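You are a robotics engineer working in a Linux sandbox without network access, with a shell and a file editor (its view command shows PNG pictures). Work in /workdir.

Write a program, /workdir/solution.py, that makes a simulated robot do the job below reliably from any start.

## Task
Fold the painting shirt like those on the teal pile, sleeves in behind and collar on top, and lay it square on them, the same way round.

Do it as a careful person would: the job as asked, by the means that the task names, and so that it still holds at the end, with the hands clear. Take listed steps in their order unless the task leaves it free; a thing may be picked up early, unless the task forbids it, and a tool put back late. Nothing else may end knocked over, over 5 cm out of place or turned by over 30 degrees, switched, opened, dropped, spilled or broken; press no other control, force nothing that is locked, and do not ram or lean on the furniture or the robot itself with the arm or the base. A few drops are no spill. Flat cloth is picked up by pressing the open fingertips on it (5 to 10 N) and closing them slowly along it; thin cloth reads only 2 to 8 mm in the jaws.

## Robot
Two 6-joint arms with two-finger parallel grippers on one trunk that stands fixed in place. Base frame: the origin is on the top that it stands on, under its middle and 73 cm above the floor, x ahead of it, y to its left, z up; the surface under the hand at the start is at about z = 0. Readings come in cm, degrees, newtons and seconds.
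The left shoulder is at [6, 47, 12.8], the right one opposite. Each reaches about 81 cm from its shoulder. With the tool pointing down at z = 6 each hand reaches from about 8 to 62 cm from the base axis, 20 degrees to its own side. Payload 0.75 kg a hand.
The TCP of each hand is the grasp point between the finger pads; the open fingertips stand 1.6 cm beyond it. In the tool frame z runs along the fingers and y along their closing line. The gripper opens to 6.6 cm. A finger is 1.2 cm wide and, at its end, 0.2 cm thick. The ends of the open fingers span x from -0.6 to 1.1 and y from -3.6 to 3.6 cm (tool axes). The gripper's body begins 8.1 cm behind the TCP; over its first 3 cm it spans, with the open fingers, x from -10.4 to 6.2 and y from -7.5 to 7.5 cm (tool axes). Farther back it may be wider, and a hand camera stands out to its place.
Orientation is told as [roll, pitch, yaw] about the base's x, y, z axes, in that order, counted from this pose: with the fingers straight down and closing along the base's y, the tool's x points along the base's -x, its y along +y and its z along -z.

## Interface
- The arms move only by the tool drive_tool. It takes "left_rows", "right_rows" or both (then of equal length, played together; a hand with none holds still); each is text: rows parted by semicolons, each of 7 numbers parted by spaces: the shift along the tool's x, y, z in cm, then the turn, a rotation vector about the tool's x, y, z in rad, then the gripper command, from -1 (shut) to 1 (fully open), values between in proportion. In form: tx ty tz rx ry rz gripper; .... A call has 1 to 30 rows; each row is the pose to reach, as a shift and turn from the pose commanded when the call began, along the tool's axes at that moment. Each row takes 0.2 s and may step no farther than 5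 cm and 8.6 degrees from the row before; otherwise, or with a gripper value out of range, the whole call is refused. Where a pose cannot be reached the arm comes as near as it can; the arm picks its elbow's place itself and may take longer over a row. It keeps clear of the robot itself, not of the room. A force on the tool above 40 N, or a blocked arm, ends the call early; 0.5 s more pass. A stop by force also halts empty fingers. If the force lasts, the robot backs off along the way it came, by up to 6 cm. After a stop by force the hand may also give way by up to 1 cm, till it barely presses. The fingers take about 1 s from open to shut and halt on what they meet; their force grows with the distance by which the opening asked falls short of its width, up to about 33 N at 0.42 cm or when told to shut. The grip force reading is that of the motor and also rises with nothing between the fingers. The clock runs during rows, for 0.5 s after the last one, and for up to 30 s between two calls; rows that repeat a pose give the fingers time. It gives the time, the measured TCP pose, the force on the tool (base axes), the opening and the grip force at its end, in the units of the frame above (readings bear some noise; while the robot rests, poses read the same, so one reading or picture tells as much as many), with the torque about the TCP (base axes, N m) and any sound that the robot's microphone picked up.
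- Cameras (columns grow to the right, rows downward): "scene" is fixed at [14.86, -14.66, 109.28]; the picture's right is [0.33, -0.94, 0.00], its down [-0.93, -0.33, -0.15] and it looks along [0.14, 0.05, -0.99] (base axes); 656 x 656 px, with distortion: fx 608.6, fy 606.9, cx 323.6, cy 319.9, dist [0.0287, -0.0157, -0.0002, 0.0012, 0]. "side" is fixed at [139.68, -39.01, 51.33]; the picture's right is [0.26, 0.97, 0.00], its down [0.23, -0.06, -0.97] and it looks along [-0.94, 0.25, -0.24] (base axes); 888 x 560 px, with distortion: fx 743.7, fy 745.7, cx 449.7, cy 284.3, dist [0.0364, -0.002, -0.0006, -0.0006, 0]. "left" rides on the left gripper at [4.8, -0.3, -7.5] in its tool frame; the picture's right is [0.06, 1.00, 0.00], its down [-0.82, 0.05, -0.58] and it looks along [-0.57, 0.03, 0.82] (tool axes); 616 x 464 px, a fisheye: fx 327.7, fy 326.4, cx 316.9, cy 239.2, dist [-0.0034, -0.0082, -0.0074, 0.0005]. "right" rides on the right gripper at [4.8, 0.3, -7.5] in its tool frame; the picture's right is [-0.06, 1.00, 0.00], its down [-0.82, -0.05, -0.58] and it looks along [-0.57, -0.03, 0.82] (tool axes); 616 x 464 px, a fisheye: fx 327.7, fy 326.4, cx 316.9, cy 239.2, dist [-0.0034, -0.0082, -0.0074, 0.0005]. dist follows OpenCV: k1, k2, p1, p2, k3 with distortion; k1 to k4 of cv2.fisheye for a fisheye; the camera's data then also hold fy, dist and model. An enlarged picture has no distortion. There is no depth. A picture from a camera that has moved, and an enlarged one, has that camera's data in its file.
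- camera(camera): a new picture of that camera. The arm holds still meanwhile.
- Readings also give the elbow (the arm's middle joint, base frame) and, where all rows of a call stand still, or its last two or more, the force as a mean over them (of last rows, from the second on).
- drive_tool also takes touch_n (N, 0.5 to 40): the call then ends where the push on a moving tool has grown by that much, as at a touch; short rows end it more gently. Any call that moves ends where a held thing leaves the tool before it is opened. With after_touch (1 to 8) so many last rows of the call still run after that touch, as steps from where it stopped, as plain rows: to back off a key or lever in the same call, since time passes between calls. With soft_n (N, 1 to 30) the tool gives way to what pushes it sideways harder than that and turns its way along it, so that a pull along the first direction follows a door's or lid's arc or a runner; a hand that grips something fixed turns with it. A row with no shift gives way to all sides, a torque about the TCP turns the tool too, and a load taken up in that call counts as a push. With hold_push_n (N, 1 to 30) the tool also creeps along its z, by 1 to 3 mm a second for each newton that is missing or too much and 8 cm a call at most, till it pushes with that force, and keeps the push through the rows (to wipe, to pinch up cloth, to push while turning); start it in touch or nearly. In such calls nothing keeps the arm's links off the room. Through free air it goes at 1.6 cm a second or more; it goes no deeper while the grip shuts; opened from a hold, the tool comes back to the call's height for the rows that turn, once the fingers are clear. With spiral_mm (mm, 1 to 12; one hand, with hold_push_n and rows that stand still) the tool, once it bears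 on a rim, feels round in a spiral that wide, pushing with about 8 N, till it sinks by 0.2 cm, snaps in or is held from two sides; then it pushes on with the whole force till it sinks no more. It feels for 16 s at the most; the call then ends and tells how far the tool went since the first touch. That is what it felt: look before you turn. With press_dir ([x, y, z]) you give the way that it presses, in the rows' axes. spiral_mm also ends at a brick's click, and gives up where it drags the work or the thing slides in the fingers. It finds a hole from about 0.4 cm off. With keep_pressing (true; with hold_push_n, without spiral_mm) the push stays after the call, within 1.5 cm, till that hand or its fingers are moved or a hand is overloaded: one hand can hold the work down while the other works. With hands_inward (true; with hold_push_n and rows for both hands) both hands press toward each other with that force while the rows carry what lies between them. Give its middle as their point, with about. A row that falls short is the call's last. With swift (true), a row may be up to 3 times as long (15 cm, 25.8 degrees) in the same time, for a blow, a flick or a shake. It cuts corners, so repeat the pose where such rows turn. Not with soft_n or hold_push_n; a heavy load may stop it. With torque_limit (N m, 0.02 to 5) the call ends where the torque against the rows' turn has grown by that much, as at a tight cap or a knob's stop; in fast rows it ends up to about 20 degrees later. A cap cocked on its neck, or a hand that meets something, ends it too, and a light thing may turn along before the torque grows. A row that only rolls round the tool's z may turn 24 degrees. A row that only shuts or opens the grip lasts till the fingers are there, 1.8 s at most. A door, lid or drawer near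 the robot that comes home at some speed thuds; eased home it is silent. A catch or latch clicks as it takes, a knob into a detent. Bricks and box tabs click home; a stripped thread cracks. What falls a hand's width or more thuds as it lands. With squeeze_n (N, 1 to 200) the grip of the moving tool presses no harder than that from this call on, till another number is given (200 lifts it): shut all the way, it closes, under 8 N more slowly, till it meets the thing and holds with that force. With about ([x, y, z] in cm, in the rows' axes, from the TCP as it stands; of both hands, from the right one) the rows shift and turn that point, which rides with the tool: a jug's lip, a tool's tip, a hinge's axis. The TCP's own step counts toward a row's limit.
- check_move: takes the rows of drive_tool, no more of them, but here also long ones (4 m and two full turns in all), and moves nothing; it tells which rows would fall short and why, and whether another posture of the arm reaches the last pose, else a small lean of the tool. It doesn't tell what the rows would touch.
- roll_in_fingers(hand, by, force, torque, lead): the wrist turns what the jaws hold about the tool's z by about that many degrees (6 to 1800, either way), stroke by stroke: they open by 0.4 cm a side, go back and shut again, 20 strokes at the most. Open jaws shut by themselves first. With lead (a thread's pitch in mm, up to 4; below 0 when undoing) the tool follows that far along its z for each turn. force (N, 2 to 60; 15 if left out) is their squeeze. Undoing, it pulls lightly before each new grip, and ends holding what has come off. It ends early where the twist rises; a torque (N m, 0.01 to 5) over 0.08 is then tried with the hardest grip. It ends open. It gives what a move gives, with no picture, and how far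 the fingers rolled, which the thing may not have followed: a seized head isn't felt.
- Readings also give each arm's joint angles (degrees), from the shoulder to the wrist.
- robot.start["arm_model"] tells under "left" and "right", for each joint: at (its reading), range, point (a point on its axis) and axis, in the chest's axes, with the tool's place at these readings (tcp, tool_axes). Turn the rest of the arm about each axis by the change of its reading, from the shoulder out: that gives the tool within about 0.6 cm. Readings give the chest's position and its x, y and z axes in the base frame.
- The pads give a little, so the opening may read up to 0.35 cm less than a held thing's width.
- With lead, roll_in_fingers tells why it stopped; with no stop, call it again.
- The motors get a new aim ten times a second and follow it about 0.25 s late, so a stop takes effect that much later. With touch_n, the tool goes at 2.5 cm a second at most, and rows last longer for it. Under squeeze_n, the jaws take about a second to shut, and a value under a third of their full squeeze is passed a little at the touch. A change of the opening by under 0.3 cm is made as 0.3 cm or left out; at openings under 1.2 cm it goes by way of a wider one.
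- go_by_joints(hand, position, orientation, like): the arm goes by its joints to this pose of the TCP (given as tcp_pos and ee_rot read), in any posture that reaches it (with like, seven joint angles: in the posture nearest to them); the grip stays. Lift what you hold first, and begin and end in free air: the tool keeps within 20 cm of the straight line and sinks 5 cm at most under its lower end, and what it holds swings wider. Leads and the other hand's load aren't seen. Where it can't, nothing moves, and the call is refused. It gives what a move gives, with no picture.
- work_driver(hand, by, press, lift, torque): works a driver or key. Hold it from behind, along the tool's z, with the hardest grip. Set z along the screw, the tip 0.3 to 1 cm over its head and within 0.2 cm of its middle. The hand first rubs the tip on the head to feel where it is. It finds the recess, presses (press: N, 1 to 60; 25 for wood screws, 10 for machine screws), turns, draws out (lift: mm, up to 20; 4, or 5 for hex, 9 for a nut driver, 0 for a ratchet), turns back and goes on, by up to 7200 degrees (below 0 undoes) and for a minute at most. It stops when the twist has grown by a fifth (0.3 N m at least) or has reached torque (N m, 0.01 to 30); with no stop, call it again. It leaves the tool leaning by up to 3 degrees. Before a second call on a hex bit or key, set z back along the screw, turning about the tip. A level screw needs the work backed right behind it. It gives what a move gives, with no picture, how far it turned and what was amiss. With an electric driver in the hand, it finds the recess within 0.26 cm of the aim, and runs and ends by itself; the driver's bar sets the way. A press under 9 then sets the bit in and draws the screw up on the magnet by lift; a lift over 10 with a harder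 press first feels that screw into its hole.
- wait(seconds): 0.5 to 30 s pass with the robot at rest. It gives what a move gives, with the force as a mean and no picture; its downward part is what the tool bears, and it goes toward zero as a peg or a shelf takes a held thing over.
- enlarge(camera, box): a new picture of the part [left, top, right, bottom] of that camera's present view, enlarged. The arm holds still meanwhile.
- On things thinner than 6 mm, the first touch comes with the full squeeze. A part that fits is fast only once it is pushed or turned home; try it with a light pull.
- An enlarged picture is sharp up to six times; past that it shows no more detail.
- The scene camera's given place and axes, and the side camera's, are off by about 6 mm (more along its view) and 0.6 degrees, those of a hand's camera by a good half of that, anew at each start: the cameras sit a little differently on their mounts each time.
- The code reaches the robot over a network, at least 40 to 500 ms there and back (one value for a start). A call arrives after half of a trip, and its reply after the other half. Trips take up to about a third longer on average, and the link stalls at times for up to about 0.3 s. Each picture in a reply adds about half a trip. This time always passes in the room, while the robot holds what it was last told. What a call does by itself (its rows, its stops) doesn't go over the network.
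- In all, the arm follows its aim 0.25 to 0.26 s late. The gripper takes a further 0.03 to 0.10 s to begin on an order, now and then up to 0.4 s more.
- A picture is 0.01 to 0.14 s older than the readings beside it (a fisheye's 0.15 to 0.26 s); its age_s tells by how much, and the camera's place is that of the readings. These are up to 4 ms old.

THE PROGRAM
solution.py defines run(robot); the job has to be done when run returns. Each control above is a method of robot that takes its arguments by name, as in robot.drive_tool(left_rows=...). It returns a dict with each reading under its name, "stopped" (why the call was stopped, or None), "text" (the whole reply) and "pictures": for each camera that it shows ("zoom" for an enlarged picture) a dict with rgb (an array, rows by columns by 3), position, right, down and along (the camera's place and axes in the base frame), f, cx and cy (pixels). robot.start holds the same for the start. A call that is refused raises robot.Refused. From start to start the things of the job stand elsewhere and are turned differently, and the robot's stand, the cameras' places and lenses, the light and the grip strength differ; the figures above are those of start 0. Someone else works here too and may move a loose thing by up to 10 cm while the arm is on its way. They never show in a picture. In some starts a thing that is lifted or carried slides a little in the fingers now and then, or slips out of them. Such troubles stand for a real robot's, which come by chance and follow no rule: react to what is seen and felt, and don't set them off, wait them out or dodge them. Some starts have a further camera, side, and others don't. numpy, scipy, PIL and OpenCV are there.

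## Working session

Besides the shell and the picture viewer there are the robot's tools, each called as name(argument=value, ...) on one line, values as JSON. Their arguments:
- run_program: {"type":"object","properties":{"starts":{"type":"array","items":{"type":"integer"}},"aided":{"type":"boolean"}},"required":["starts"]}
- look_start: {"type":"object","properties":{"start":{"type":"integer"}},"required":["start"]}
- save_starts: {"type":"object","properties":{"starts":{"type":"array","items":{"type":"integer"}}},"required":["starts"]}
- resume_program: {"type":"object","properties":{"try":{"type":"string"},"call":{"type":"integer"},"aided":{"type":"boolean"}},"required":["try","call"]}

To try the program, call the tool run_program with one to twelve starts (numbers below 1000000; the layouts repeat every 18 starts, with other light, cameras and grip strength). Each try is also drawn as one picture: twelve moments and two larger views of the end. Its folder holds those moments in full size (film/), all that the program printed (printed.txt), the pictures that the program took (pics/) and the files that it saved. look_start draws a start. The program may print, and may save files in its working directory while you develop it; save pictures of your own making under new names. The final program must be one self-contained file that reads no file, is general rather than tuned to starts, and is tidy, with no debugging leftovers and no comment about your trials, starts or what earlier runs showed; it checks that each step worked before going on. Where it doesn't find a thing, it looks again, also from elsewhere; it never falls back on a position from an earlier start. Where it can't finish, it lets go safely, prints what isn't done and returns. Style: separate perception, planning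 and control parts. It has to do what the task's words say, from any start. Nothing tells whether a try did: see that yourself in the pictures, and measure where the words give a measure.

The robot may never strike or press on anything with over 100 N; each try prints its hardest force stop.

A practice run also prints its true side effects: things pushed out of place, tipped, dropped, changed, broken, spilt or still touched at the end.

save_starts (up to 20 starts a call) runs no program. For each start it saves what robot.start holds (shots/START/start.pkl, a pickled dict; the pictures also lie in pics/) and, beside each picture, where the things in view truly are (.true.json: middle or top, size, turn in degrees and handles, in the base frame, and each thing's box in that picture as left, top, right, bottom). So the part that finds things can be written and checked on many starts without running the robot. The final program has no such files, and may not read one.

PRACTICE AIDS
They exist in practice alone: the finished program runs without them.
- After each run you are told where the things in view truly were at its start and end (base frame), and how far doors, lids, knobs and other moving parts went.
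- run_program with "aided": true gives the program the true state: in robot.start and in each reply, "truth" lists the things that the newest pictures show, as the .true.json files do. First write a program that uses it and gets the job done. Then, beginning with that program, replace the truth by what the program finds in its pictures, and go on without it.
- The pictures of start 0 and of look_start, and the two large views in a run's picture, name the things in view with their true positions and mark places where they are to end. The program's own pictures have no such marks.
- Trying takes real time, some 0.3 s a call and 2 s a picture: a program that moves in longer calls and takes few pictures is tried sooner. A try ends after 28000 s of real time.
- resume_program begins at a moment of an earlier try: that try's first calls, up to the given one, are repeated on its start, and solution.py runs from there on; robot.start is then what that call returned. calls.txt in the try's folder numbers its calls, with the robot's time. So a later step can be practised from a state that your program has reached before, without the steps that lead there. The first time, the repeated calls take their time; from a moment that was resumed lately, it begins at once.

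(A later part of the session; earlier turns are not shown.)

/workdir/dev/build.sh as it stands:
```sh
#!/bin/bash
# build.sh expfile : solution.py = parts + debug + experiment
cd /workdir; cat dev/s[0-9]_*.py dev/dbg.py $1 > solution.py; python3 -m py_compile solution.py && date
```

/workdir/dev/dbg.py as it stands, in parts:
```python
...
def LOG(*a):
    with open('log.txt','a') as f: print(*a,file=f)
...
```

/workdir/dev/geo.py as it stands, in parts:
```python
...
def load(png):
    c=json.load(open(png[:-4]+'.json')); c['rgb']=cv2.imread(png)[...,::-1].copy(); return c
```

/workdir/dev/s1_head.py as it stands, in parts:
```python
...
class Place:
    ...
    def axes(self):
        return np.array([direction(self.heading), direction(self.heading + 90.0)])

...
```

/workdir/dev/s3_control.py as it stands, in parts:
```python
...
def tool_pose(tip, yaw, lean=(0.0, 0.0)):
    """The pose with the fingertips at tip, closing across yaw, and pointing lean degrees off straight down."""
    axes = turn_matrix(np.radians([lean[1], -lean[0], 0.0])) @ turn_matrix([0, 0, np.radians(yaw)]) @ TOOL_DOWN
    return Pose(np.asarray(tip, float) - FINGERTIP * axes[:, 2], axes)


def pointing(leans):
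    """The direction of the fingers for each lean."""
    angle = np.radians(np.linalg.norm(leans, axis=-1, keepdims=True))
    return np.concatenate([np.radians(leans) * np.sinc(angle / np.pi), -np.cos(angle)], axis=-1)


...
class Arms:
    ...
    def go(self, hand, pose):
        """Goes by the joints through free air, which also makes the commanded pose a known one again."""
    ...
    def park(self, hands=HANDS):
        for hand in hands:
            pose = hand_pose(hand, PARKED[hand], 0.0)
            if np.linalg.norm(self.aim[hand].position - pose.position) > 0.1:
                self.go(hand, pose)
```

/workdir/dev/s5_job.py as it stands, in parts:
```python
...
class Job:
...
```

View /workdir/dev/m1.png

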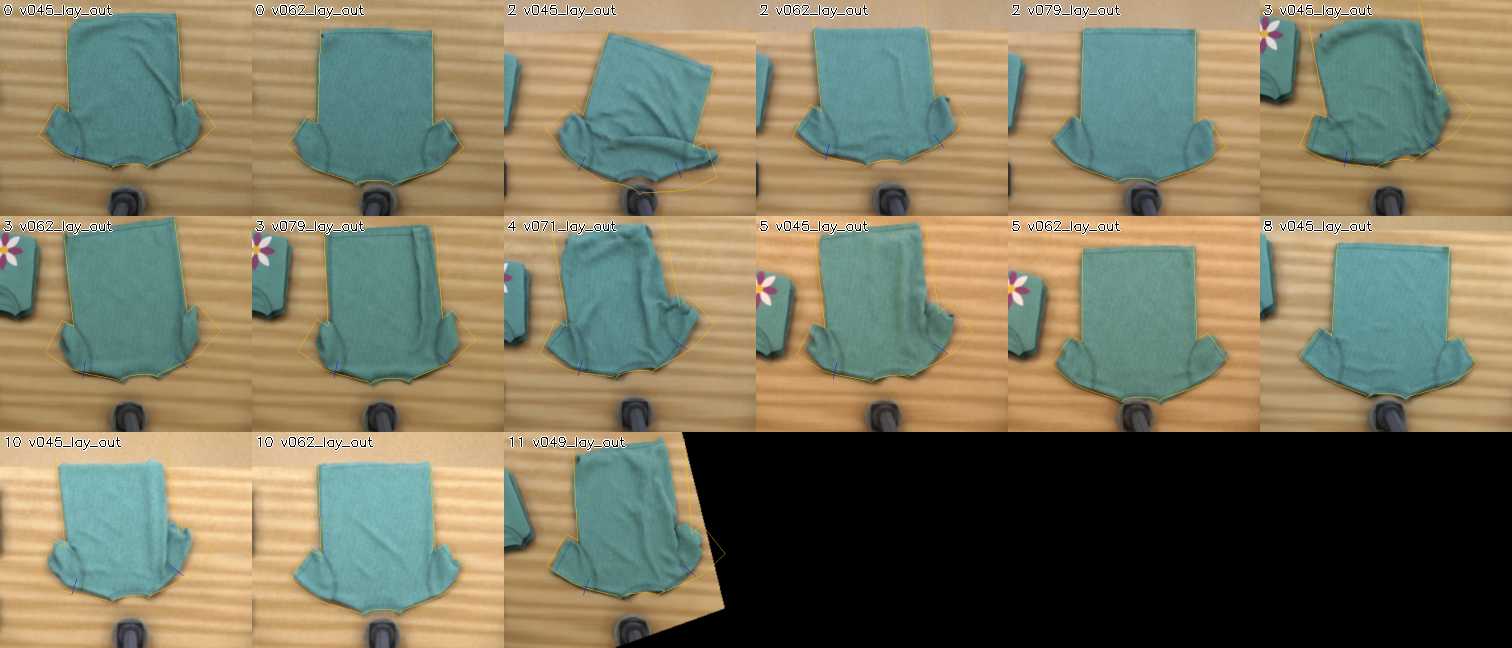

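```bash
cd /workdir; for s in 0 2 5 8 10; do echo "### $s"; sed -n '/== fold_side/,$p' runs/044_start$s/log.txt | grep -v "calib\|wrist shift\|^look\|^  File\|^    [a-ce-z~^]" | cut -c1-230 | head -48; done | head -150
```

```text
### 0
== fold_side #62 t136 real 490
    drive #66 t143.8 n4  l tip[17.5,24.0,3.6] err[-0.0,-0.0,0.1] F[0.0,-0.0,3.0] o6.56 r tip[42.9,16.4,2.6] err[-0.1,-0.4,-1.1] F[-5.0,-12.0,2.0] o6.60 
  shift [-0.0,-1.5]
  shift [1.75,-0.75]
    drive #69 t146.5 n2  l tip[17.4,24.4,3.3] err[-0.1,0.3,-0.2] F[-2.0,5.0,-0.0] o3.96 r tip[42.7,16.4,2.5] err[-0.3,-0.3,-1.2] F[-7.0,-14.0,2.0] o4.00 
    drive #70 t147.7 n2  l tip[17.6,23.8,1.1] err[0.0,0.0,0.1] F[1.0,-1.0,4.0] o3.96 r tip[43.0,16.9,0.8] err[-0.2,-0.1,-0.5] F[2.0,4.0,4.0] o4.00 
    drive #71 t149.5 n5 6.0 l tip[17.6,23.6,0.5] err[0.1,-0.1,-0.5] F[-1.0,2.0,15.0] o3.92 r tip[43.4,17.5,0.7] err[0.2,0.5,-0.6] F[-8.0,-16.0,6.0] o3.98 
    drive #72 t151.1 n4 6.0 l tip[17.8,22.1,0.5] err[0.1,0.3,-0.5] F[-2.0,7.0,12.0] o0.26 r tip[44.5,16.9,0.4] err[-0.1,1.3,-0.9] F[1.0,10.0,8.0] o0.28 
  pinched l[17.8,22.1,0.5] want[17.6,22.2] o0.26 r[44.5,16.8,0.3] want[44.3,15.3] o0.28
    drive #73 t155.6 n18  l tip[17.3,0.3,1.2] err[-0.2,0.5,-0.1] F[-2.0,9.0,2.0] o0.28 r tip[44.7,5.0,1.7] err[0.3,0.5,-0.1] F[-12.0,-16.0,-1.0] o0.26 
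    drive #74 t156.6 n1  l tip[17.5,-0.2,1.1] err[-0.2,0.3,-0.2] F[-3.0,10.0,-0.0] o0.28 r tip[44.4,4.6,0.5] err[0.3,0.6,-1.3] F[11.0,15.0,2.0] o0.26 
    drive #75 t163.0 n2  l tip[17.5,-0.2,1.1] err[-0.2,0.3,-0.2] F[-0.0,1.0,2.0] o2.16 r tip[44.3,4.4,0.4] err[0.3,0.4,-1.4] F[0.0,0.0,-0.0] o2.24 
    drive #76 t165.0 n6  l tip[17.6,-2.0,6.7] err[-0.0,0.4,-2.6] F[0.0,-0.0,-5.0] o2.16 r tip[44.4,2.4,6.8] err[0.4,0.4,-3.0] F[-1.0,-0.0,-5.0] o2.24 
== fold_side #76 t165 real 587
    drive #82 t177.3 n4  r tip[17.1,-21.3,3.7] err[0.1,0.0,0.2] F[0.0,2.0,4.0] o6.60 l tip[42.7,-13.7,3.2] err[-0.3,0.1,-0.6] F[0.0,-2.0,2.0] o6.56 
  shift [0.75,-1.0]
  shift [0.5,-1.0]
    drive #85 t179.3 n1  r tip[16.9,-21.4,3.2] err[-0.0,-0.0,-0.3] F[1.0,5.0,0.0] o4.00 l tip[42.6,-13.5,2.6] err[-0.4,0.3,-1.2] F[-8.0,14.0,-0.0] o3.96 
    drive #86 t180.6 n2  r tip[17.0,-21.3,1.1] err[0.0,0.0,0.1] F[0.0,1.0,4.0] o4.00 l tip[43.0,-14.0,1.1] err[-0.2,0.0,-0.2] F[2.0,-4.0,7.0] o3.96 
    drive #87 t182.4 n5 6.0 r tip[17.1,-21.3,-0.0] err[0.1,0.1,-1.0] F[-0.0,1.0,5.0] o4.00 l tip[43.3,-14.4,1.1] err[0.1,-0.3,-0.2] F[-8.0,14.0,7.0] o3.96 
    drive #88 t184.0 n4 6.0 r tip[17.3,-19.7,0.0] err[0.1,-0.3,-1.0] F[-2.0,-9.0,12.0] o0.30 l tip[44.5,-13.5,1.1] err[-0.1,-1.0,-0.2] F[6.0,-15.0,8.0] o0.20 
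  pinched r[17.3,-19.7,0.0] want[17.2,-19.4] o0.30 l[44.5,-13.5,1.1] want[44.3,-12.3] o0.20
    drive #89 t187.6 n19  r tip[17.5,-6.9,11.3] err[-0.2,-11.3,9.7] F[-0.0,-1.0,0.0] o0.26 l tip[44.5,-7.5,2.5] err[-0.3,-4.8,0.3] F[6.0,-8.0,1.0] o0.10 stopped in row 11 (left hand): the held thing left the tool; the commanded po
Traceback (most recent call last):
<run_path>.Setback: stopped in row 11 (left hand): the held thing left the tool; the commanded pose is now the measured one

END #89 real 638
### 2
== fold_side #79 t165 real 655
    drive #83 t172.1 n4  l tip[17.2,23.2,3.7] err[0.1,-0.0,0.2] F[2.0,0.0,5.0] o6.57 r tip[43.0,15.1,3.2] err[-0.2,-0.0,-0.6] F[1.0,2.0,3.0] o6.59 
  shift [-0.0,0.75]
  shift [0.25,0.25]
    drive #86 t173.4 n1  l tip[17.0,23.3,3.1] err[-0.1,0.0,-0.4] F[2.0,-6.0,-1.0] o3.98 r tip[42.8,14.8,2.5] err[-0.4,-0.2,-1.2] F[-7.0,-15.0,0.0] o4.00 
    drive #87 t174.4 n2  l tip[17.2,23.2,1.2] err[-0.0,-0.1,0.2] F[-0.0,-2.0,3.0] o3.98 r tip[43.2,15.1,0.7] err[-0.3,-0.2,-0.6] F[-4.0,-7.0,5.0] o4.00 
    drive #88 t176.1 n5 6.0 l tip[17.2,23.1,0.2] err[-0.0,-0.1,-0.8] F[-1.0,-0.0,8.0] o3.96 r tip[43.6,15.7,0.6] err[0.1,0.4,-0.7] F[-8.0,-14.0,6.0] o4.00 
    drive #89 t177.6 n4 6.0 l tip[17.4,21.5,0.1] err[0.0,0.3,-0.9] F[-2.0,8.0,11.0] o0.27 r tip[44.9,15.0,0.7] err[0.1,1.2,-0.6] F[3.0,13.0,7.0] o0.32 
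  pinched l[17.4,21.5,0.1] want[17.3,21.4] o0.27 r[44.9,14.9,0.7] want[44.5,13.6] o0.32
    drive #90 t182.1 n19  l tip[17.0,-2.9,1.5] err[0.1,0.2,0.2] F[0.0,0.0,3.0] o0.27 r tip[44.9,2.8,1.4] err[0.2,0.5,-0.4] F[-10.0,-12.0,0.0] o0.31 
    drive #91 t182.9 n1  l tip[16.7,-2.9,1.1] err[-0.1,0.4,-0.2] F[-3.0,11.0,-1.0] o0.27 r tip[44.7,2.6,1.0] err[0.3,0.7,-0.8] F[10.0,14.0,6.0] o0.32 
    drive #92 t184.5 n2  l tip[16.7,-3.0,1.1] err[-0.2,0.3,-0.2] F[-4.0,10.0,0.0] o2.16 r tip[44.8,2.4,0.8] err[0.4,0.5,-0.9] F[2.0,3.0,2.0] o2.21 
    drive #93 t186.3 n6  l tip[16.6,-4.9,6.9] err[-0.2,0.3,-2.4] F[0.0,0.0,-4.0] o2.16 r tip[44.6,0.2,6.7] err[0.3,0.3,-3.1] F[-1.0,0.0,-5.0] o2.23 
== fold_side #93 t186 real 740
  GO stopped left [29.0,56.0,31.0] stopped (right hand): the arm was blocked; the commanded pose is now the measured one
    drive #98 t193.5 n1  r tip[27.9,-19.3,40.5] err[0.1,-0.0,-0.3] F[-4.0,-6.0,-9.0] o6.58 
    drive #103 t200.8 n1  r tip[26.4,-14.8,37.8] err[0.1,-0.1,-0.5] F[-5.0,-6.0,-7.0] o6.58 
    drive #108 t209.5 n4  r tip[15.3,-20.8,3.6] err[0.0,-0.0,0.1] F[0.0,0.0,4.0] o6.58 l tip[43.1,-16.4,3.1] err[-0.2,0.1,-0.7] F[1.0,-4.0,3.0] o6.59 
  shift [-1.0,0.75]
  shift [2.25,-1.0]
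    drive #111 t211.0 n2  r tip[15.2,-21.2,3.2] err[-0.1,-0.4,-0.3] F[-2.0,-6.0,-0.0] o3.98 l tip[43.0,-16.2,2.5] err[-0.4,0.2,-1.3] F[-8.0,16.0,1.0] o4.00 
    drive #112 t212.0 n2  r tip[15.4,-20.4,1.1] err[0.0,0.0,0.1] F[1.0,1.0,4.0] o3.98 l tip[43.4,-16.7,1.4] err[-0.3,-0.0,0.1] F[-5.0,8.0,7.0] o4.00 
    drive #113 t213.7 n5 6.0 r tip[15.4,-20.3,0.2] err[0.0,0.1,-0.8] F[1.0,-1.0,13.0] o3.93 l tip[44.1,-16.8,1.1] err[0.4,-0.1,-0.2] F[-6.0,16.0,7.0] o4.00 
    drive #114 t215.1 n4 6.0 r tip[15.7,-18.7,0.2] err[0.1,-0.3,-0.8] F[-1.0,-8.0,10.0] o0.28 l tip[45.5,-15.9,0.9] err[0.5,-0.6,-0.4] F[5.0,-12.0,7.0] o0.21 
  pinched r[15.7,-18.7,0.2] want[15.5,-18.9] o0.28 l[45.5,-15.8,0.9] want[44.7,-15.0] o0.21
    drive #115 t217.4 n15  r tip[15.8,-10.8,8.9] err[-0.4,-10.7,7.3] F[-1.0,-8.0,-2.0] o0.25 l tip[45.7,-10.2,3.3] err[-0.3,-5.9,1.0] F[-1.0,1.0,-3.0] o0.21  right hand out of reach, approached as far as the arm can: row 8 (row 8:
    drive #116 t218.2 n7  r tip[15.8,-10.7,9.0] err[-0.4,-10.7,7.4] F[-0.0,-6.0,-2.0] o0.25 l tip[45.6,-8.8,2.7] err[-0.3,-4.5,0.5] F[1.0,-2.0,-3.0] o0.21  right hand out of reach, approached as far as the arm can: row 1 (row 1: t
    drive #117 t219.1 n7  r tip[15.8,-10.0,8.8] err[-0.4,-10.0,7.2] F[-1.0,-7.0,-1.0] o0.25 l tip[45.7,-8.0,2.9] err[-0.3,-3.8,0.7] F[6.0,-12.0,-2.0] o0.21  right hand out of reach, approached as far as the arm can: row 1 (row 1: 
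    drive #118 t219.9 n7  r tip[15.8,-9.9,8.8] err[-0.3,-9.8,7.2] F[-1.0,-7.0,-3.0] o0.25 l tip[45.8,-7.7,3.4] err[-0.2,-3.5,1.2] F[6.0,-10.0,-2.0] o0.21  right hand out of reach, approached as far as the arm can: row 1 (row 1: th
    drive #119 t220.8 n7  r tip[15.8,-9.8,8.8] err[-0.3,-9.8,7.2] F[-2.0,-7.0,-2.0] o0.25 l tip[45.7,-7.5,3.1] err[-0.2,-3.3,0.9] F[7.0,-11.0,-1.0] o0.21  right hand out of reach, approached as far as the arm can: row 1 (row 1: th
    drive #120 t221.6 n7  r tip[15.9,-9.8,8.8] err[-0.3,-9.7,7.2] F[-1.0,-8.0,-2.0] o0.25 l tip[45.7,-7.5,3.1] err[-0.2,-3.3,0.9] F[4.0,-7.0,-2.0] o0.21  right hand out of reach, approached as far as the arm can: row 1 (row 1: the
    drive #121 t222.4 n7  r tip[15.9,-9.7,8.8] err[-0.3,-9.7,7.2] F[-1.0,-6.0,-1.0] o0.25 l tip[45.7,-7.4,3.6] err[-0.2,-3.2,1.4] F[-3.0,4.0,-2.0] o0.21  right hand out of reach, approached as far as the arm can: row 1 (row 1: the
Traceback (most recent call last):
<run_path>.Setback: the way is out of reach

END #121 real 860
### 5
== fold_side #62 t133 real 484
    drive #66 t140.8 n4  l tip[15.4,22.1,3.7] err[-0.0,-0.1,0.2] F[-1.0,-1.0,3.0] o6.57 r tip[41.8,15.4,3.1] err[-0.1,-0.1,-0.6] F[1.0,4.0,3.0] o6.61 
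  shift [-0.25,-1.75]
  shift [-0.0,-0.0]
    drive #69 t143.0 n2  l tip[15.4,22.8,3.3] err[-0.0,0.6,-0.2] F[-1.0,7.0,1.0] o3.95 r tip[41.7,15.4,2.5] err[-0.1,-0.1,-1.3] F[3.0,6.0,2.0] o3.99 
    drive #70 t144.2 n2  l tip[15.6,21.8,1.0] err[0.1,0.1,0.0] F[2.0,0.0,3.0] o3.95 r tip[41.8,15.6,0.8] err[-0.1,-0.1,-0.4] F[-0.0,3.0,4.0] o3.99 
    drive #71 t146.0 n5 6.0 l tip[15.6,21.6,0.6] err[0.1,-0.1,-0.4] F[1.0,2.0,14.0] o3.91 r tip[42.1,15.9,0.8] err[0.1,0.2,-0.5] F[-8.0,-15.0,6.0] o3.99 
    drive #72 t147.6 n4 6.0 l tip[15.8,20.1,0.6] err[0.1,0.3,-0.4] F[-2.0,11.0,12.0] o0.27 r tip[43.2,15.3,0.8] err[-0.1,1.1,-0.5] F[4.0,16.0,8.0] o0.27 
  pinched l[15.8,20.1,0.6] want[15.7,20.3] o0.27 r[43.2,15.3,0.8] want[43.2,14.0] o0.27
    drive #73 t151.1 n18  l tip[16.1,3.3,9.7] err[-0.1,6.1,8.4] F[-2.0,11.0,-2.0] o0.27 r tip[43.5,5.0,2.7] err[0.0,2.3,0.9] F[9.0,14.0,-1.0] o0.27  left hand out of reach, approached as far as the arm can: row 13 (row 13: the arm
    drive #74 t152.2 n6  l tip[16.1,2.1,8.8] err[-0.1,5.0,7.5] F[-2.0,11.0,-3.0] o0.27 r tip[43.5,4.6,2.4] err[0.1,1.8,0.6] F[8.0,14.0,-2.0] o0.27  left hand out of reach, approached as far as the arm can: row 1 (row 1: the arm wo
    drive #75 t153.2 n5  l tip[16.1,2.1,8.8] err[-0.1,4.9,7.5] F[-3.0,10.0,-2.0] o0.27 r tip[43.5,3.9,1.9] err[0.1,1.2,0.1] F[10.0,15.0,-2.0] o0.27  left hand out of reach, approached as far as the arm can: row 1 (row 1: the arm w
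    drive #76 t155.1 n5  l tip[16.1,-3.1,1.4] err[-0.0,-0.2,0.1] F[-3.0,10.0,2.0] o0.27 r tip[43.5,2.9,1.3] err[0.1,0.2,-0.4] F[-9.0,-12.0,-1.0] o0.27 
    drive #77 t156.1 n1  l tip[16.1,-3.2,1.4] err[-0.0,-0.4,0.1] F[1.0,-4.0,2.0] o0.27 r tip[43.5,2.9,1.2] err[0.3,0.3,-0.6] F[4.0,6.0,3.0] o0.27 
    drive #78 t157.7 n2  l tip[16.2,-3.2,1.4] err[0.0,-0.4,0.1] F[-1.0,8.0,1.0] o2.17 r tip[43.4,2.7,1.0] err[0.2,0.1,-0.8] F[-3.0,-5.0,-1.0] o2.17 
    drive #79 t159.7 n6  l tip[16.1,-4.9,7.7] err[-0.1,-0.2,-1.6] F[-2.0,6.0,-4.0] o2.17 r tip[43.4,0.6,6.6] err[0.2,0.1,-3.2] F[-2.0,-1.0,-4.0] o2.17 
== fold_side #79 t160 real 587
  GO stopped left [29.0,56.0,31.0] stopped (right hand): the arm was blocked; the commanded pose is now the measured one
    drive #84 t168.1 n1  r tip[30.4,-17.6,40.4] err[0.1,0.0,-0.4] F[-5.0,-5.0,-9.0] o6.57 
    drive #90 t180.0 n4  r tip[17.2,-24.6,3.7] err[0.0,-0.1,0.2] F[1.0,1.0,4.0] o6.57 l tip[43.1,-15.1,3.0] err[0.1,0.1,-0.7] F[1.0,-4.0,2.0] o6.61 
  shift [0.5,-0.75]
  shift [-0.0,-2.5]
    drive #93 t182.2 n2  r tip[17.1,-24.5,3.2] err[-0.2,-0.0,-0.3] F[2.0,5.0,1.0] o3.99 l tip[43.0,-14.8,2.3] err[0.0,0.4,-1.4] F[-7.0,17.0,2.0] o3.99 
    drive #94 t183.4 n2  r tip[17.3,-24.4,1.2] err[-0.0,0.0,0.2] F[-0.0,2.0,4.0] o3.99 l tip[43.0,-15.4,1.3] err[0.0,0.1,-0.0] F[-2.0,4.0,5.0] o3.95 
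    drive #95 t185.4 n5 6.0 r tip[17.4,-24.4,0.2] err[0.0,0.1,-0.8] F[0.0,1.0,6.0] o3.99 l tip[43.1,-15.9,2.2] err[0.1,-0.3,0.8] F[-3.0,8.0,5.0] o3.99 
    drive #96 t187.0 n4 6.0 r tip[17.5,-22.7,0.1] err[-0.0,-0.3,-0.9] F[-3.0,-8.0,11.0] o0.34 l tip[43.8,-14.9,1.3] err[-0.5,-0.9,-0.0] F[6.0,-17.0,8.0] o0.00 
== let_go #96 t187 real 634
    drive #97 t188.6 n2  l tip[45.1,-14.1,1.4] err[0.8,-0.1,0.7] F[7.0,-12.0,10.0] o3.99 r tip[17.5,-22.6,0.1] err[0.0,-0.2,0.6] F[-1.0,-5.0,10.0] o3.95 
    drive #98 t190.2 n4  l tip[44.5,-13.9,8.4] err[0.2,0.2,-1.2] F[-6.0,14.0,-0.0] o4.07 r tip[17.4,-22.9,8.0] err[-0.1,-0.3,-0.5] F[-0.0,-0.0,-5.0] o3.99 
== fold_side #98 t190 real 651
    drive #104 t202.5 n4  r tip[17.2,-23.2,3.7] err[0.1,0.1,0.2] F[1.0,1.0,4.0] o6.57 l tip[43.2,-16.1,3.1] err[0.2,0.1,-0.7] F[2.0,-4.0,3.0] o6.61 
  shift [0.5,-0.75]
  shift [0.25,-2.0]
    drive #107 t204.7 n2  r tip[17.0,-23.2,3.3] err[-0.1,0.1,-0.2] F[1.0,4.0,2.0] o3.99 l tip[43.2,-15.8,2.4] err[0.2,0.4,-1.4] F[-7.0,18.0,2.0] o3.99 
    drive #108 t205.9 n2  r tip[17.2,-23.3,1.2] err[-0.0,0.0,0.2] F[0.0,2.0,4.0] o3.99 l tip[43.1,-16.3,1.3] err[0.2,0.3,0.0] F[-5.0,15.0,6.0] o3.95 
    drive #109 t207.7 n5 6.0 r tip[17.3,-23.4,0.2] err[0.1,0.0,-0.8] F[0.0,1.0,6.0] o3.95 l tip[43.1,-16.5,1.3] err[0.3,0.1,-0.0] F[-8.0,19.0,8.0] o3.95 
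    drive #110 t209.3 n4 6.0 r tip[17.5,-21.7,0.1] err[0.1,-0.3,-0.9] F[-3.0,-8.0,11.0] o0.34 l tip[43.9,-15.8,1.3] err[-0.3,-0.8,0.0] F[5.0,-18.0,8.0] o0.04 
== let_go #110 t209 real 693
    drive #111 t210.9 n2  l tip[45.0,-15.1,1.4] err[0.8,-0.1,0.7] F[8.0,-14.0,9.0] o3.95 r tip[17.4,-21.6,0.1] err[0.0,-0.2,0.6] F[0.0,-6.0,10.0] o3.95 
    drive #112 t212.5 n4  l tip[44.5,-14.7,6.7] err[0.4,0.3,-3.0] F[-4.0,9.0,-2.0] o4.03 r tip[17.2,-21.8,7.9] err[-0.2,-0.4,-0.7] F[0.0,-0.0,-6.0] o3.99 
== fold_side #112 t212 real 710
    drive #118 t224.8 n4  r tip[16.3,-22.4,3.9] err[0.1,-0.0,0.4] F[0.0,2.0,4.0] o6.57 l tip[43.0,-16.9,3.1] err[-0.2,0.0,-0.7] F[1.0,-4.0,2.0] o6.61 
  shift [0.75,-1.0]
  shift [0.75,-2.25]
    drive #121 t226.9 n2  r tip[16.1,-22.4,3.1] err[-0.2,-0.1,-0.4] F[2.0,6.0,0.0] o3.99 l tip[43.1,-16.5,2.3] err[-0.1,0.5,-1.5] F[-8.0,18.0,1.0] o3.99 
    drive #122 t228.2 n2  r tip[16.4,-22.4,1.1] err[0.0,-0.1,0.1] F[-1.0,2.0,3.0] o3.99 l tip[43.3,-17.2,2.4] err[0.1,0.1,1.1] F[-3.0,5.0,6.0] o3.99 
    drive #123 t229.4 n5 6.0 r tip[16.5,-22.3,0.7] err[0.1,-0.1,-0.3] F[0.0,2.0,4.0] o3.99 l tip[43.3,-17.2,2.0] err[0.0,0.1,0.7] F[-1.0,3.0,6.0] o3.99  left hand out of reach, approached as far as the arm can: row 2 (row 2: joint
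    drive #124 t231.0 n4 6.0 r tip[16.6,-20.8,0.2] err[0.0,-0.6,-0.8] F[-2.0,-7.0,3.0] o0.27 l tip[44.2,-16.2,1.5] err[-0.4,-0.5,-0.6] F[6.0,-18.0,8.0] o0.00 
### 8
== fold_side #45 t84 real 323
    drive #49 t90.7 n4  l tip[16.9,24.7,3.6] err[-0.1,0.1,0.1] F[0.0,-2.0,5.0] o6.58 r tip[43.6,14.9,3.2] err[-0.2,-0.1,-0.6] F[-0.0,-1.0,4.0] o6.58 
  shift [0.25,-0.5]
  shift [1.25,1.0]
    drive #52 t92.5 n2  l tip[16.7,25.1,3.2] err[-0.3,0.5,-0.3] F[-3.0,6.0,0.0] o3.98 r tip[43.6,14.7,2.7] err[-0.3,-0.2,-1.1] F[-6.0,-12.0,1.0] o3.98 
    drive #53 t93.5 n2  l tip[17.2,24.2,1.2] err[-0.1,0.0,0.2] F[1.0,-3.0,4.0] o3.98 r tip[43.9,15.2,1.6] err[-0.2,-0.0,0.3] F[1.0,3.0,9.0] o4.00 
    drive #54 t95.1 n5 6.0 l tip[17.2,24.2,0.2] err[-0.0,-0.0,-0.8] F[0.0,-1.0,9.0] o3.98 r tip[44.0,15.3,1.6] err[-0.1,0.1,0.3] F[-8.0,-15.0,9.0] o3.98 
    drive #55 t96.4 n4 6.0 l tip[17.3,22.6,0.2] err[-0.1,0.4,-0.8] F[-3.0,8.0,12.0] o0.26 r tip[45.2,14.4,1.6] err[-0.2,0.7,0.3] F[6.0,16.0,10.0] o0.31 
  pinched l[17.3,22.6,0.2] want[17.1,22.7] o0.26 r[45.2,14.3,1.5] want[45.1,13.4] o0.31
    drive #56 t101.0 n20  l tip[16.0,-3.3,1.7] err[-0.1,0.2,0.4] F[0.0,-3.0,3.0] o0.29 r tip[44.5,2.2,1.3] err[-0.1,-0.0,-0.5] F[-10.0,-12.0,1.0] o0.29 
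    drive #57 t101.9 n1  l tip[16.0,-3.2,1.2] err[-0.2,0.4,-0.1] F[-3.0,9.0,0.0] o0.29 r tip[44.6,2.3,1.3] err[-0.1,0.0,-0.5] F[-9.0,-11.0,1.0] o0.29 
    drive #58 t103.1 n2  l tip[16.0,-3.2,1.1] err[-0.2,0.4,-0.2] F[-3.0,11.0,1.0] o2.16 r tip[44.7,2.2,1.3] err[-0.1,-0.0,-0.5] F[-10.0,-12.0,2.0] o2.16 
    drive #59 t104.9 n6  l tip[15.9,-5.2,6.8] err[-0.2,0.3,-2.5] F[-1.0,2.0,-5.0] o2.18 r tip[44.5,0.1,6.6] err[-0.1,-0.1,-3.1] F[-2.0,-2.0,-4.0] o2.18 
== fold_side #59 t105 real 421
Traceback (most recent call last):
Refused: it found no way there; nothing moved

The above exception was the direct cause of the following exception:

Traceback (most recent call last):
<run_path>.Setback: it found no way there; nothing moved

END #63 real 440
### 10
== fold_side #62 t127 real 507
```

```bash
cd /workdir; C=4 S=0.7 B=0,54,-30,32 python3 dev/b.py 044 fold_side 99
```

```text
(no output)
```

View /workdir/dev/m1.png

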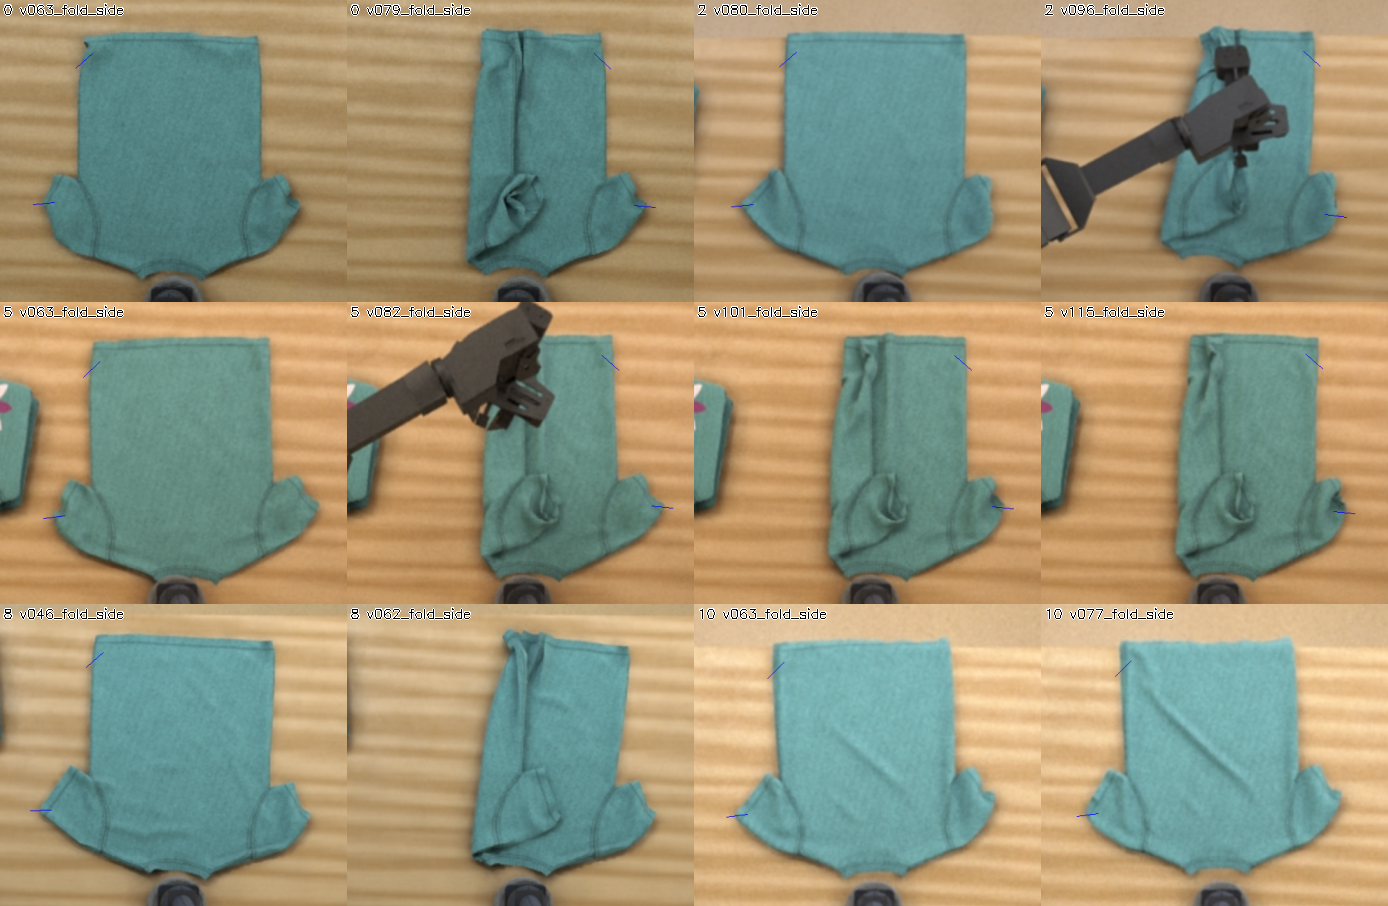

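```bash
cd /workdir; grep -h "out of reach" runs/044_start*/log.txt | grep drive | sed 's/err\[[^]]*\] F\[[^]]*\]//g; s/out of reach, approached as far as the arm can//' | cut -c1-330 | awk 'NR%2==1' | head -30; cat runs/044_start7/calls.txt | tail -12 | cut -c1-200
```

```text
    drive #39 t72.4 n30  l tip[34.7,14.9,20.1]  o0.36 r tip[34.2,-11.2,19.1]  o0.27  left hand : row 20 (row 20: the arm would meet the robot's body; short by 0.7 cm and 1.0 degrees)
    drive #41 t74.2 n13  l tip[34.5,15.1,20.0]  o0.36 r tip[33.0,-11.6,16.9]  o0.27  left hand : row 1 (row 1: the arm would meet the robot's body; short by 2.8 cm and 7.0 degrees)
    drive #43 t75.7 n13  l tip[34.5,15.1,20.0]  o0.36 r tip[31.9,-11.8,15.8]  o0.27  left hand : row 1 (row 1: the arm would meet the robot's body; short by 2.5 cm and 8.0 degrees)
    drive #45 t77.3 n13  l tip[34.5,15.1,20.0]  o0.36 r tip[31.6,-11.8,15.4]  o0.27  left hand : row 1 (row 1: the arm would meet the robot's body; short by 2.4 cm and 7.0 degrees)
    drive #116 t218.2 n7  r tip[15.8,-10.7,9.0]  o0.25 l tip[45.6,-8.8,2.7]  o0.21  right hand : row 1 (row 1: the arm would meet the robot's body; short by 3.8 cm and 1.0 degrees)
    drive #118 t219.9 n7  r tip[15.8,-9.9,8.8]  o0.25 l tip[45.8,-7.7,3.4]  o0.21  right hand : row 1 (row 1: the arm would meet the robot's body; short by 2.6 cm and 1.0 degrees)
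    drive #120 t221.6 n7  r tip[15.9,-9.8,8.8]  o0.25 l tip[45.7,-7.5,3.1]  o0.21  right hand : row 1 (row 1: the arm would meet the robot's body; short by 2.4 cm and 1.0 degrees)
    drive #82 t138.0 n30  l tip[34.4,14.2,19.5]  o0.27 r tip[34.3,-14.3,19.0]  o0.23  left hand : row 20 (row 20: the arm would meet the robot's body; short by 0.4 cm and 0.0 degrees)
    drive #84 t139.5 n14  l tip[34.2,14.3,19.3]  o0.27 r tip[32.9,-14.7,17.3]  o0.23  left hand : row 1 (row 1: the arm would meet the robot's body; short by 1.0 cm and 4.0 degrees)
    drive #86 t141.0 n14  l tip[34.1,14.4,19.4]  o0.27 r tip[32.5,-14.7,16.9]  o0.23  left hand : row 1 (row 1: the arm would meet the robot's body; short by 0.8 cm and 4.0 degrees)
    drive #88 t142.6 n13  l tip[34.1,14.4,19.4]  o0.27 r tip[31.7,-14.7,16.0]  o0.23  left hand : row 1 (row 1: the arm would meet the robot's body; short by 1.9 cm and 7.0 degrees)
    drive #74 t152.2 n6  l tip[16.1,2.1,8.8]  o0.27 r tip[43.5,4.6,2.4]  o0.27  left hand : row 1 (row 1: the arm would meet the robot's body; short by 0.9 cm and 0.0 degrees)
    drive #123 t229.4 n5 6.0 r tip[16.5,-22.3,0.7]  o3.99 l tip[43.3,-17.2,2.0]  o3.99  left hand : row 2 (row 2: joint 2 at its end (1 is at the shoulder); short by 0.0 cm and 0.0 degrees)
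    drive #44 t78.4 n14  l tip[33.5,11.9,18.1]  o0.29 r tip[35.0,-9.2,19.4]  o0.19  right hand : row 1 (row 1: the arm would meet the robot's body; short by 1.3 cm and 4.0 degrees)
    drive #46 t80.1 n13  l tip[32.1,11.9,15.9]  o0.29 r tip[34.9,-9.2,19.3]  o0.19  right hand : row 1 (row 1: the arm would meet the robot's body; short by 2.4 cm and 7.0 degrees)
    drive #48 t81.8 n13  l tip[31.6,12.0,15.1]  o0.29 r tip[34.8,-9.2,19.3]  o0.19  right hand : row 1 (row 1: the arm would meet the robot's body; short by 2.3 cm and 7.0 degrees)
39 65.0 s drive_tool
40 66.7 s drive_tool
41 68.1 s drive_tool
42 72.7 s drive_tool
43 77.6 s drive_tool
44 78.4 s drive_tool
45 79.3 s drive_tool
46 80.1 s drive_tool
47 80.9 s drive_tool
48 81.8 s drive_tool
49 82.6 s drive_tool
50 85.8 s drive_tool
```

View /workdir/runs/044_start2/film.png

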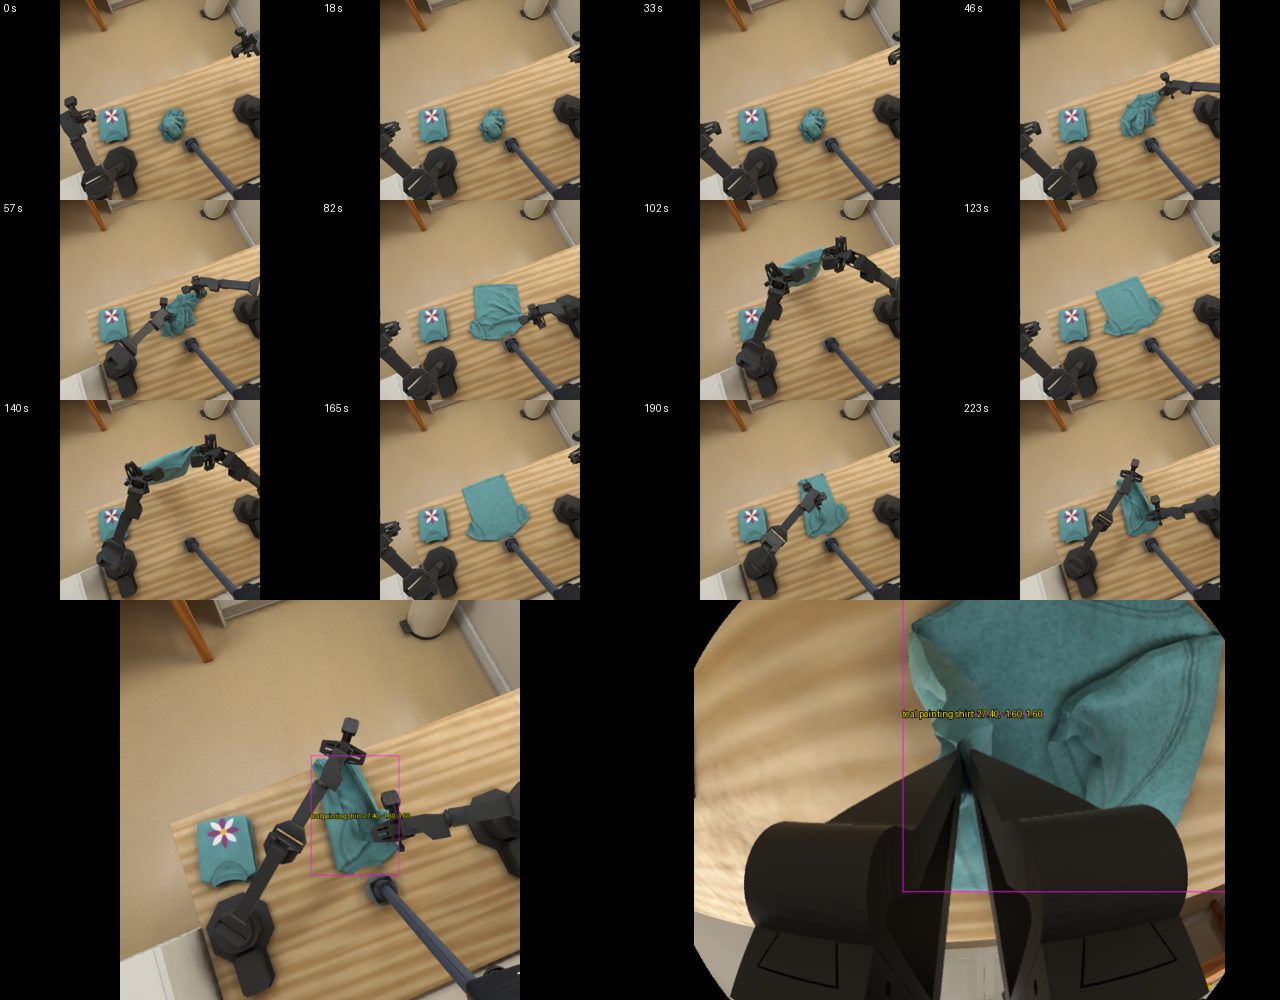

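```bash
cd /workdir
python3 - <<'E'
import pickle,numpy as np
s=pickle.load(open('shots/0/start.pkl','rb'))
m=s['arm_model']['right']
for k,v in m.items():
    if isinstance(v,list) and isinstance(v[0],dict):
        for j in v: print(j)
    else: print(k,v)
E
cat dev/none.py; cat dev/lib.py | head -30
```

```text
at [0.04, -3.9, 0.0, 99.08, -0.17, 85.45, -0.23]
range [[-175.0, 175.0], [-104.0, 70.0], [0.0, 0.0], [2.0, 178.0], [-175.0, 175.0], [-105.0, 126.0], [-175.0, 175.0]]
point [[6.0, -47.0, -4.8], [6.0, -47.0, 0.0], [6.0, -47.0, 0.0], [9.9, -47.0, 30.34], [29.82, -46.99, 28.53], [39.78, -46.98, 27.63], [39.66, -47.01, 17.16]]
axis [[0.0, 0.0, 1.0], [-0.0006, 1.0, 0.0], [0.0, 0.0, 0.0], [-0.0006, 1.0, 0.0], [0.9959, 0.0006, -0.0902], [-0.0009, 1.0, -0.0029], [-0.011, -0.0029, -0.9999]]
slides [False, False, False, False, False, False, False]
tcp [39.57, -47.04, 7.66]
tool_axes [[-0.9999, -0.004, 0.0102], [-0.0041, 1.0, -0.0029], [-0.0102, -0.0029, -0.9999]]

import time,glob,sys,json,pickle
sys.path.insert(0,'/workdir/dev')
from geo import load; from mont import mont
exec(''.join(open(f).read() for f in sorted(glob.glob('/workdir/dev/s[0-9]_*.py'))))
def picture(cam,z,box=(0,56,-32,36),k=2):
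    px=project(cam,lifted(GRID,z)).astype('f4'); im=cv2.remap(np.ascontiguousarray(cam['rgb'][...,::-1]),px[...,0],px[...,1],cv2.INTER_LINEAR); return im
class Draw:
    def __init__(s,im,box=(0,56,-32,36),k=1.5):
        s.b=box; s.k=k/CELL; i0,i1,j0,j1=[int((v-CORNER[n//2])/CELL) for n,v in enumerate(box)]
        s.im=cv2.resize(im[i0:i1,j0:j1][::-1,::-1],None,fx=k,fy=k)
    def p(s,q): return (int((s.b[3]-q[1]-CELL/2)*s.k),int((s.b[1]-q[0]-CELL/2)*s.k))
    def dot(s,q,c=(0,0,255),r=2): cv2.circle(s.im,s.p(q),r,c,-1)
    def line(s,P,c=(0,0,255),closed=False): cv2.polylines(s.im,[np.array([s.p(q) for q in P])],closed,c,1)
```

```bash
cd /workdir; cat > dev/exp.py <<'E'
def rows_for(a,hand,poses):
    s=a.aim[hand]
    return '; '.join(' '.join('%.4f'%v for v in (*s.axes.T@(p.position-s.position),*Rotation.from_matrix(s.axes.T@p.axes).as_rotvec(),1)) for p in poses)
def experiment(robot):
    j=Job(robot); a=j.arms; a.park()
    a.go('left',tool_pose((32,12,20),-60))
    first=True
    for yaw,lean in ((-90,(0,0)),(0,(0,0)),(-180,(0,0)),(-90,(70,0)),(-90,(30,0)),(-90,(-20,0)),(0,(0,-25)),(-180,(0,-25))):
        for z in (22,31):
            out=[]
            for y in (-10,-6,-2,2,6,10,14,18,22,28):
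                f=pointing(np.array([lean],float))[0]
                xs=23-0.5*np.arange(29)
                poses=[tool_pose(np.array([x,y,z])+21.6*f,yaw,lean) for x in xs]
                r=robot.check_move(left_rows=rows_for(a,'left',poses))
                if first: LOG(r['text'][:600]); first=False
                m=re.search(r'row (\d+)\D*?: ([^;]*)',r['text'])
                out.append('%5s'%('-' if not m else '%.1f%s'%(xs[int(m[1])-1],'' if 'body' in m[2] else '?')))
            LOG('%5d %9s z%d'%(yaw,lean,z),*out)
    robot.wait(seconds=0.5)
E
dev/build.sh dev/exp.py
```

```text
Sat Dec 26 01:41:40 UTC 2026
```

run_program(starts=[0], aided=true)

```text
start 0: the program ran to its end; ended at 58 s after 164 calls; force stops 0; side effects: none; picture: runs/045_start0/film.png
truly, at the start (base frame, cm): teal painting shirt middle [31.2, 23.9, 3.2], its own corners (two of the hem, then the upper outer ends) [[23.6, 21.7, 0.1], [30.5, 24.1, 0.1], [38.2, 15.3, 0.1], [24.2, 30.2, 0.1]], the middle of its top edge [39.9, 23.5, 0.5], 20% lying open; folded teal shirt middle [34.0, 47.7, 3.1], turned 104.0 degrees; folded teal shirt middle [33.0, 46.5, 1.0], turned 101.0 degrees
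truly, at the end (base frame, cm): teal painting shirt middle [31.2, 23.9, 3.2], its own corners (two of the hem, then the upper outer ends) [[23.6, 21.7, 0.1], [30.5, 24.1, 0.1], [38.2, 15.3, 0.1], [24.2, 30.2, 0.1]], the middle of its top edge [39.9, 23.5, 0.5], 20% lying open; folded teal shirt middle [34.0, 47.7, 3.1], turned 104.0 degrees; folded teal shirt middle [33.0, 46.5, 1.0], turned 101.0 degrees
```

```bash
cd /workdir; cat runs/045_start0/log.txt
```

```text
left hand would fall short: row 9, 10, 11, 12, 13, 14, 15, 16, 17, 18, 19, 20, 21, 22, 23, 24, 25, 26, 27, 28, 29 (row 9: the arm would meet the robot's body; short by 0.4 cm and 0.0 degrees; no clear posture reaches the last pose from here)
  -90    (0, 0) z22  19.0  18.0  17.0  16.0  15.0  14.0  13.0  12.5  11.5  10.0
  -90    (0, 0) z31 23.0?  18.0  17.0  16.0  15.0  14.0  13.0  12.5  11.5  10.0
    0    (0, 0) z22  19.0  18.0  17.0  16.0  15.0  14.0  13.0  12.5  11.5  10.0
    0    (0, 0) z31 23.0?  18.0  17.0  16.0  15.0  14.0  13.0  12.5  11.5  10.0
 -180    (0, 0) z22  19.0  18.0  17.0  16.0  15.0  14.0  13.0  12.5  11.5  10.0
 -180    (0, 0) z31 23.0?  18.0  17.0  16.0  15.0  14.0  13.0  12.5  11.5  10.0
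  -90   (70, 0) z22  19.0  18.0  17.0  16.0  15.0  14.0  13.0  12.0  11.5  10.0
  -90   (70, 0) z31 23.0?  18.0  17.0  16.0  15.0  14.0  13.0  12.0  11.5  10.0
  -90   (30, 0) z22  19.0  18.0  17.0  16.0  15.0  14.0  13.0  12.5  11.5  10.0
  -90   (30, 0) z31 23.0?  18.0  17.0  16.0  15.0  14.0  13.0  12.5  11.5  10.0
  -90  (-20, 0) z22  19.0  18.0  17.0  16.0  15.0  14.0  13.0  12.0  11.5  10.0
  -90  (-20, 0) z31 23.0?  18.0  17.0  16.0  15.0  14.0  13.0  12.5  11.5  10.0
    0  (0, -25) z22  19.0  18.0  17.0  16.0  15.0  14.0  13.0  12.5  11.5  10.0
    0  (0, -25) z31 23.0?  18.0  17.0  16.0  15.0  14.0  13.0  12.5  11.5  10.0
 -180  (0, -25) z22  19.0  18.0  17.0  16.0  15.0  14.0  13.0  12.5  11.5  10.0
 -180  (0, -25) z31 23.0?  18.0  17.0  16.0  15.0  14.0  13.0  12.5  11.5  10.0
END #164 real 91
```

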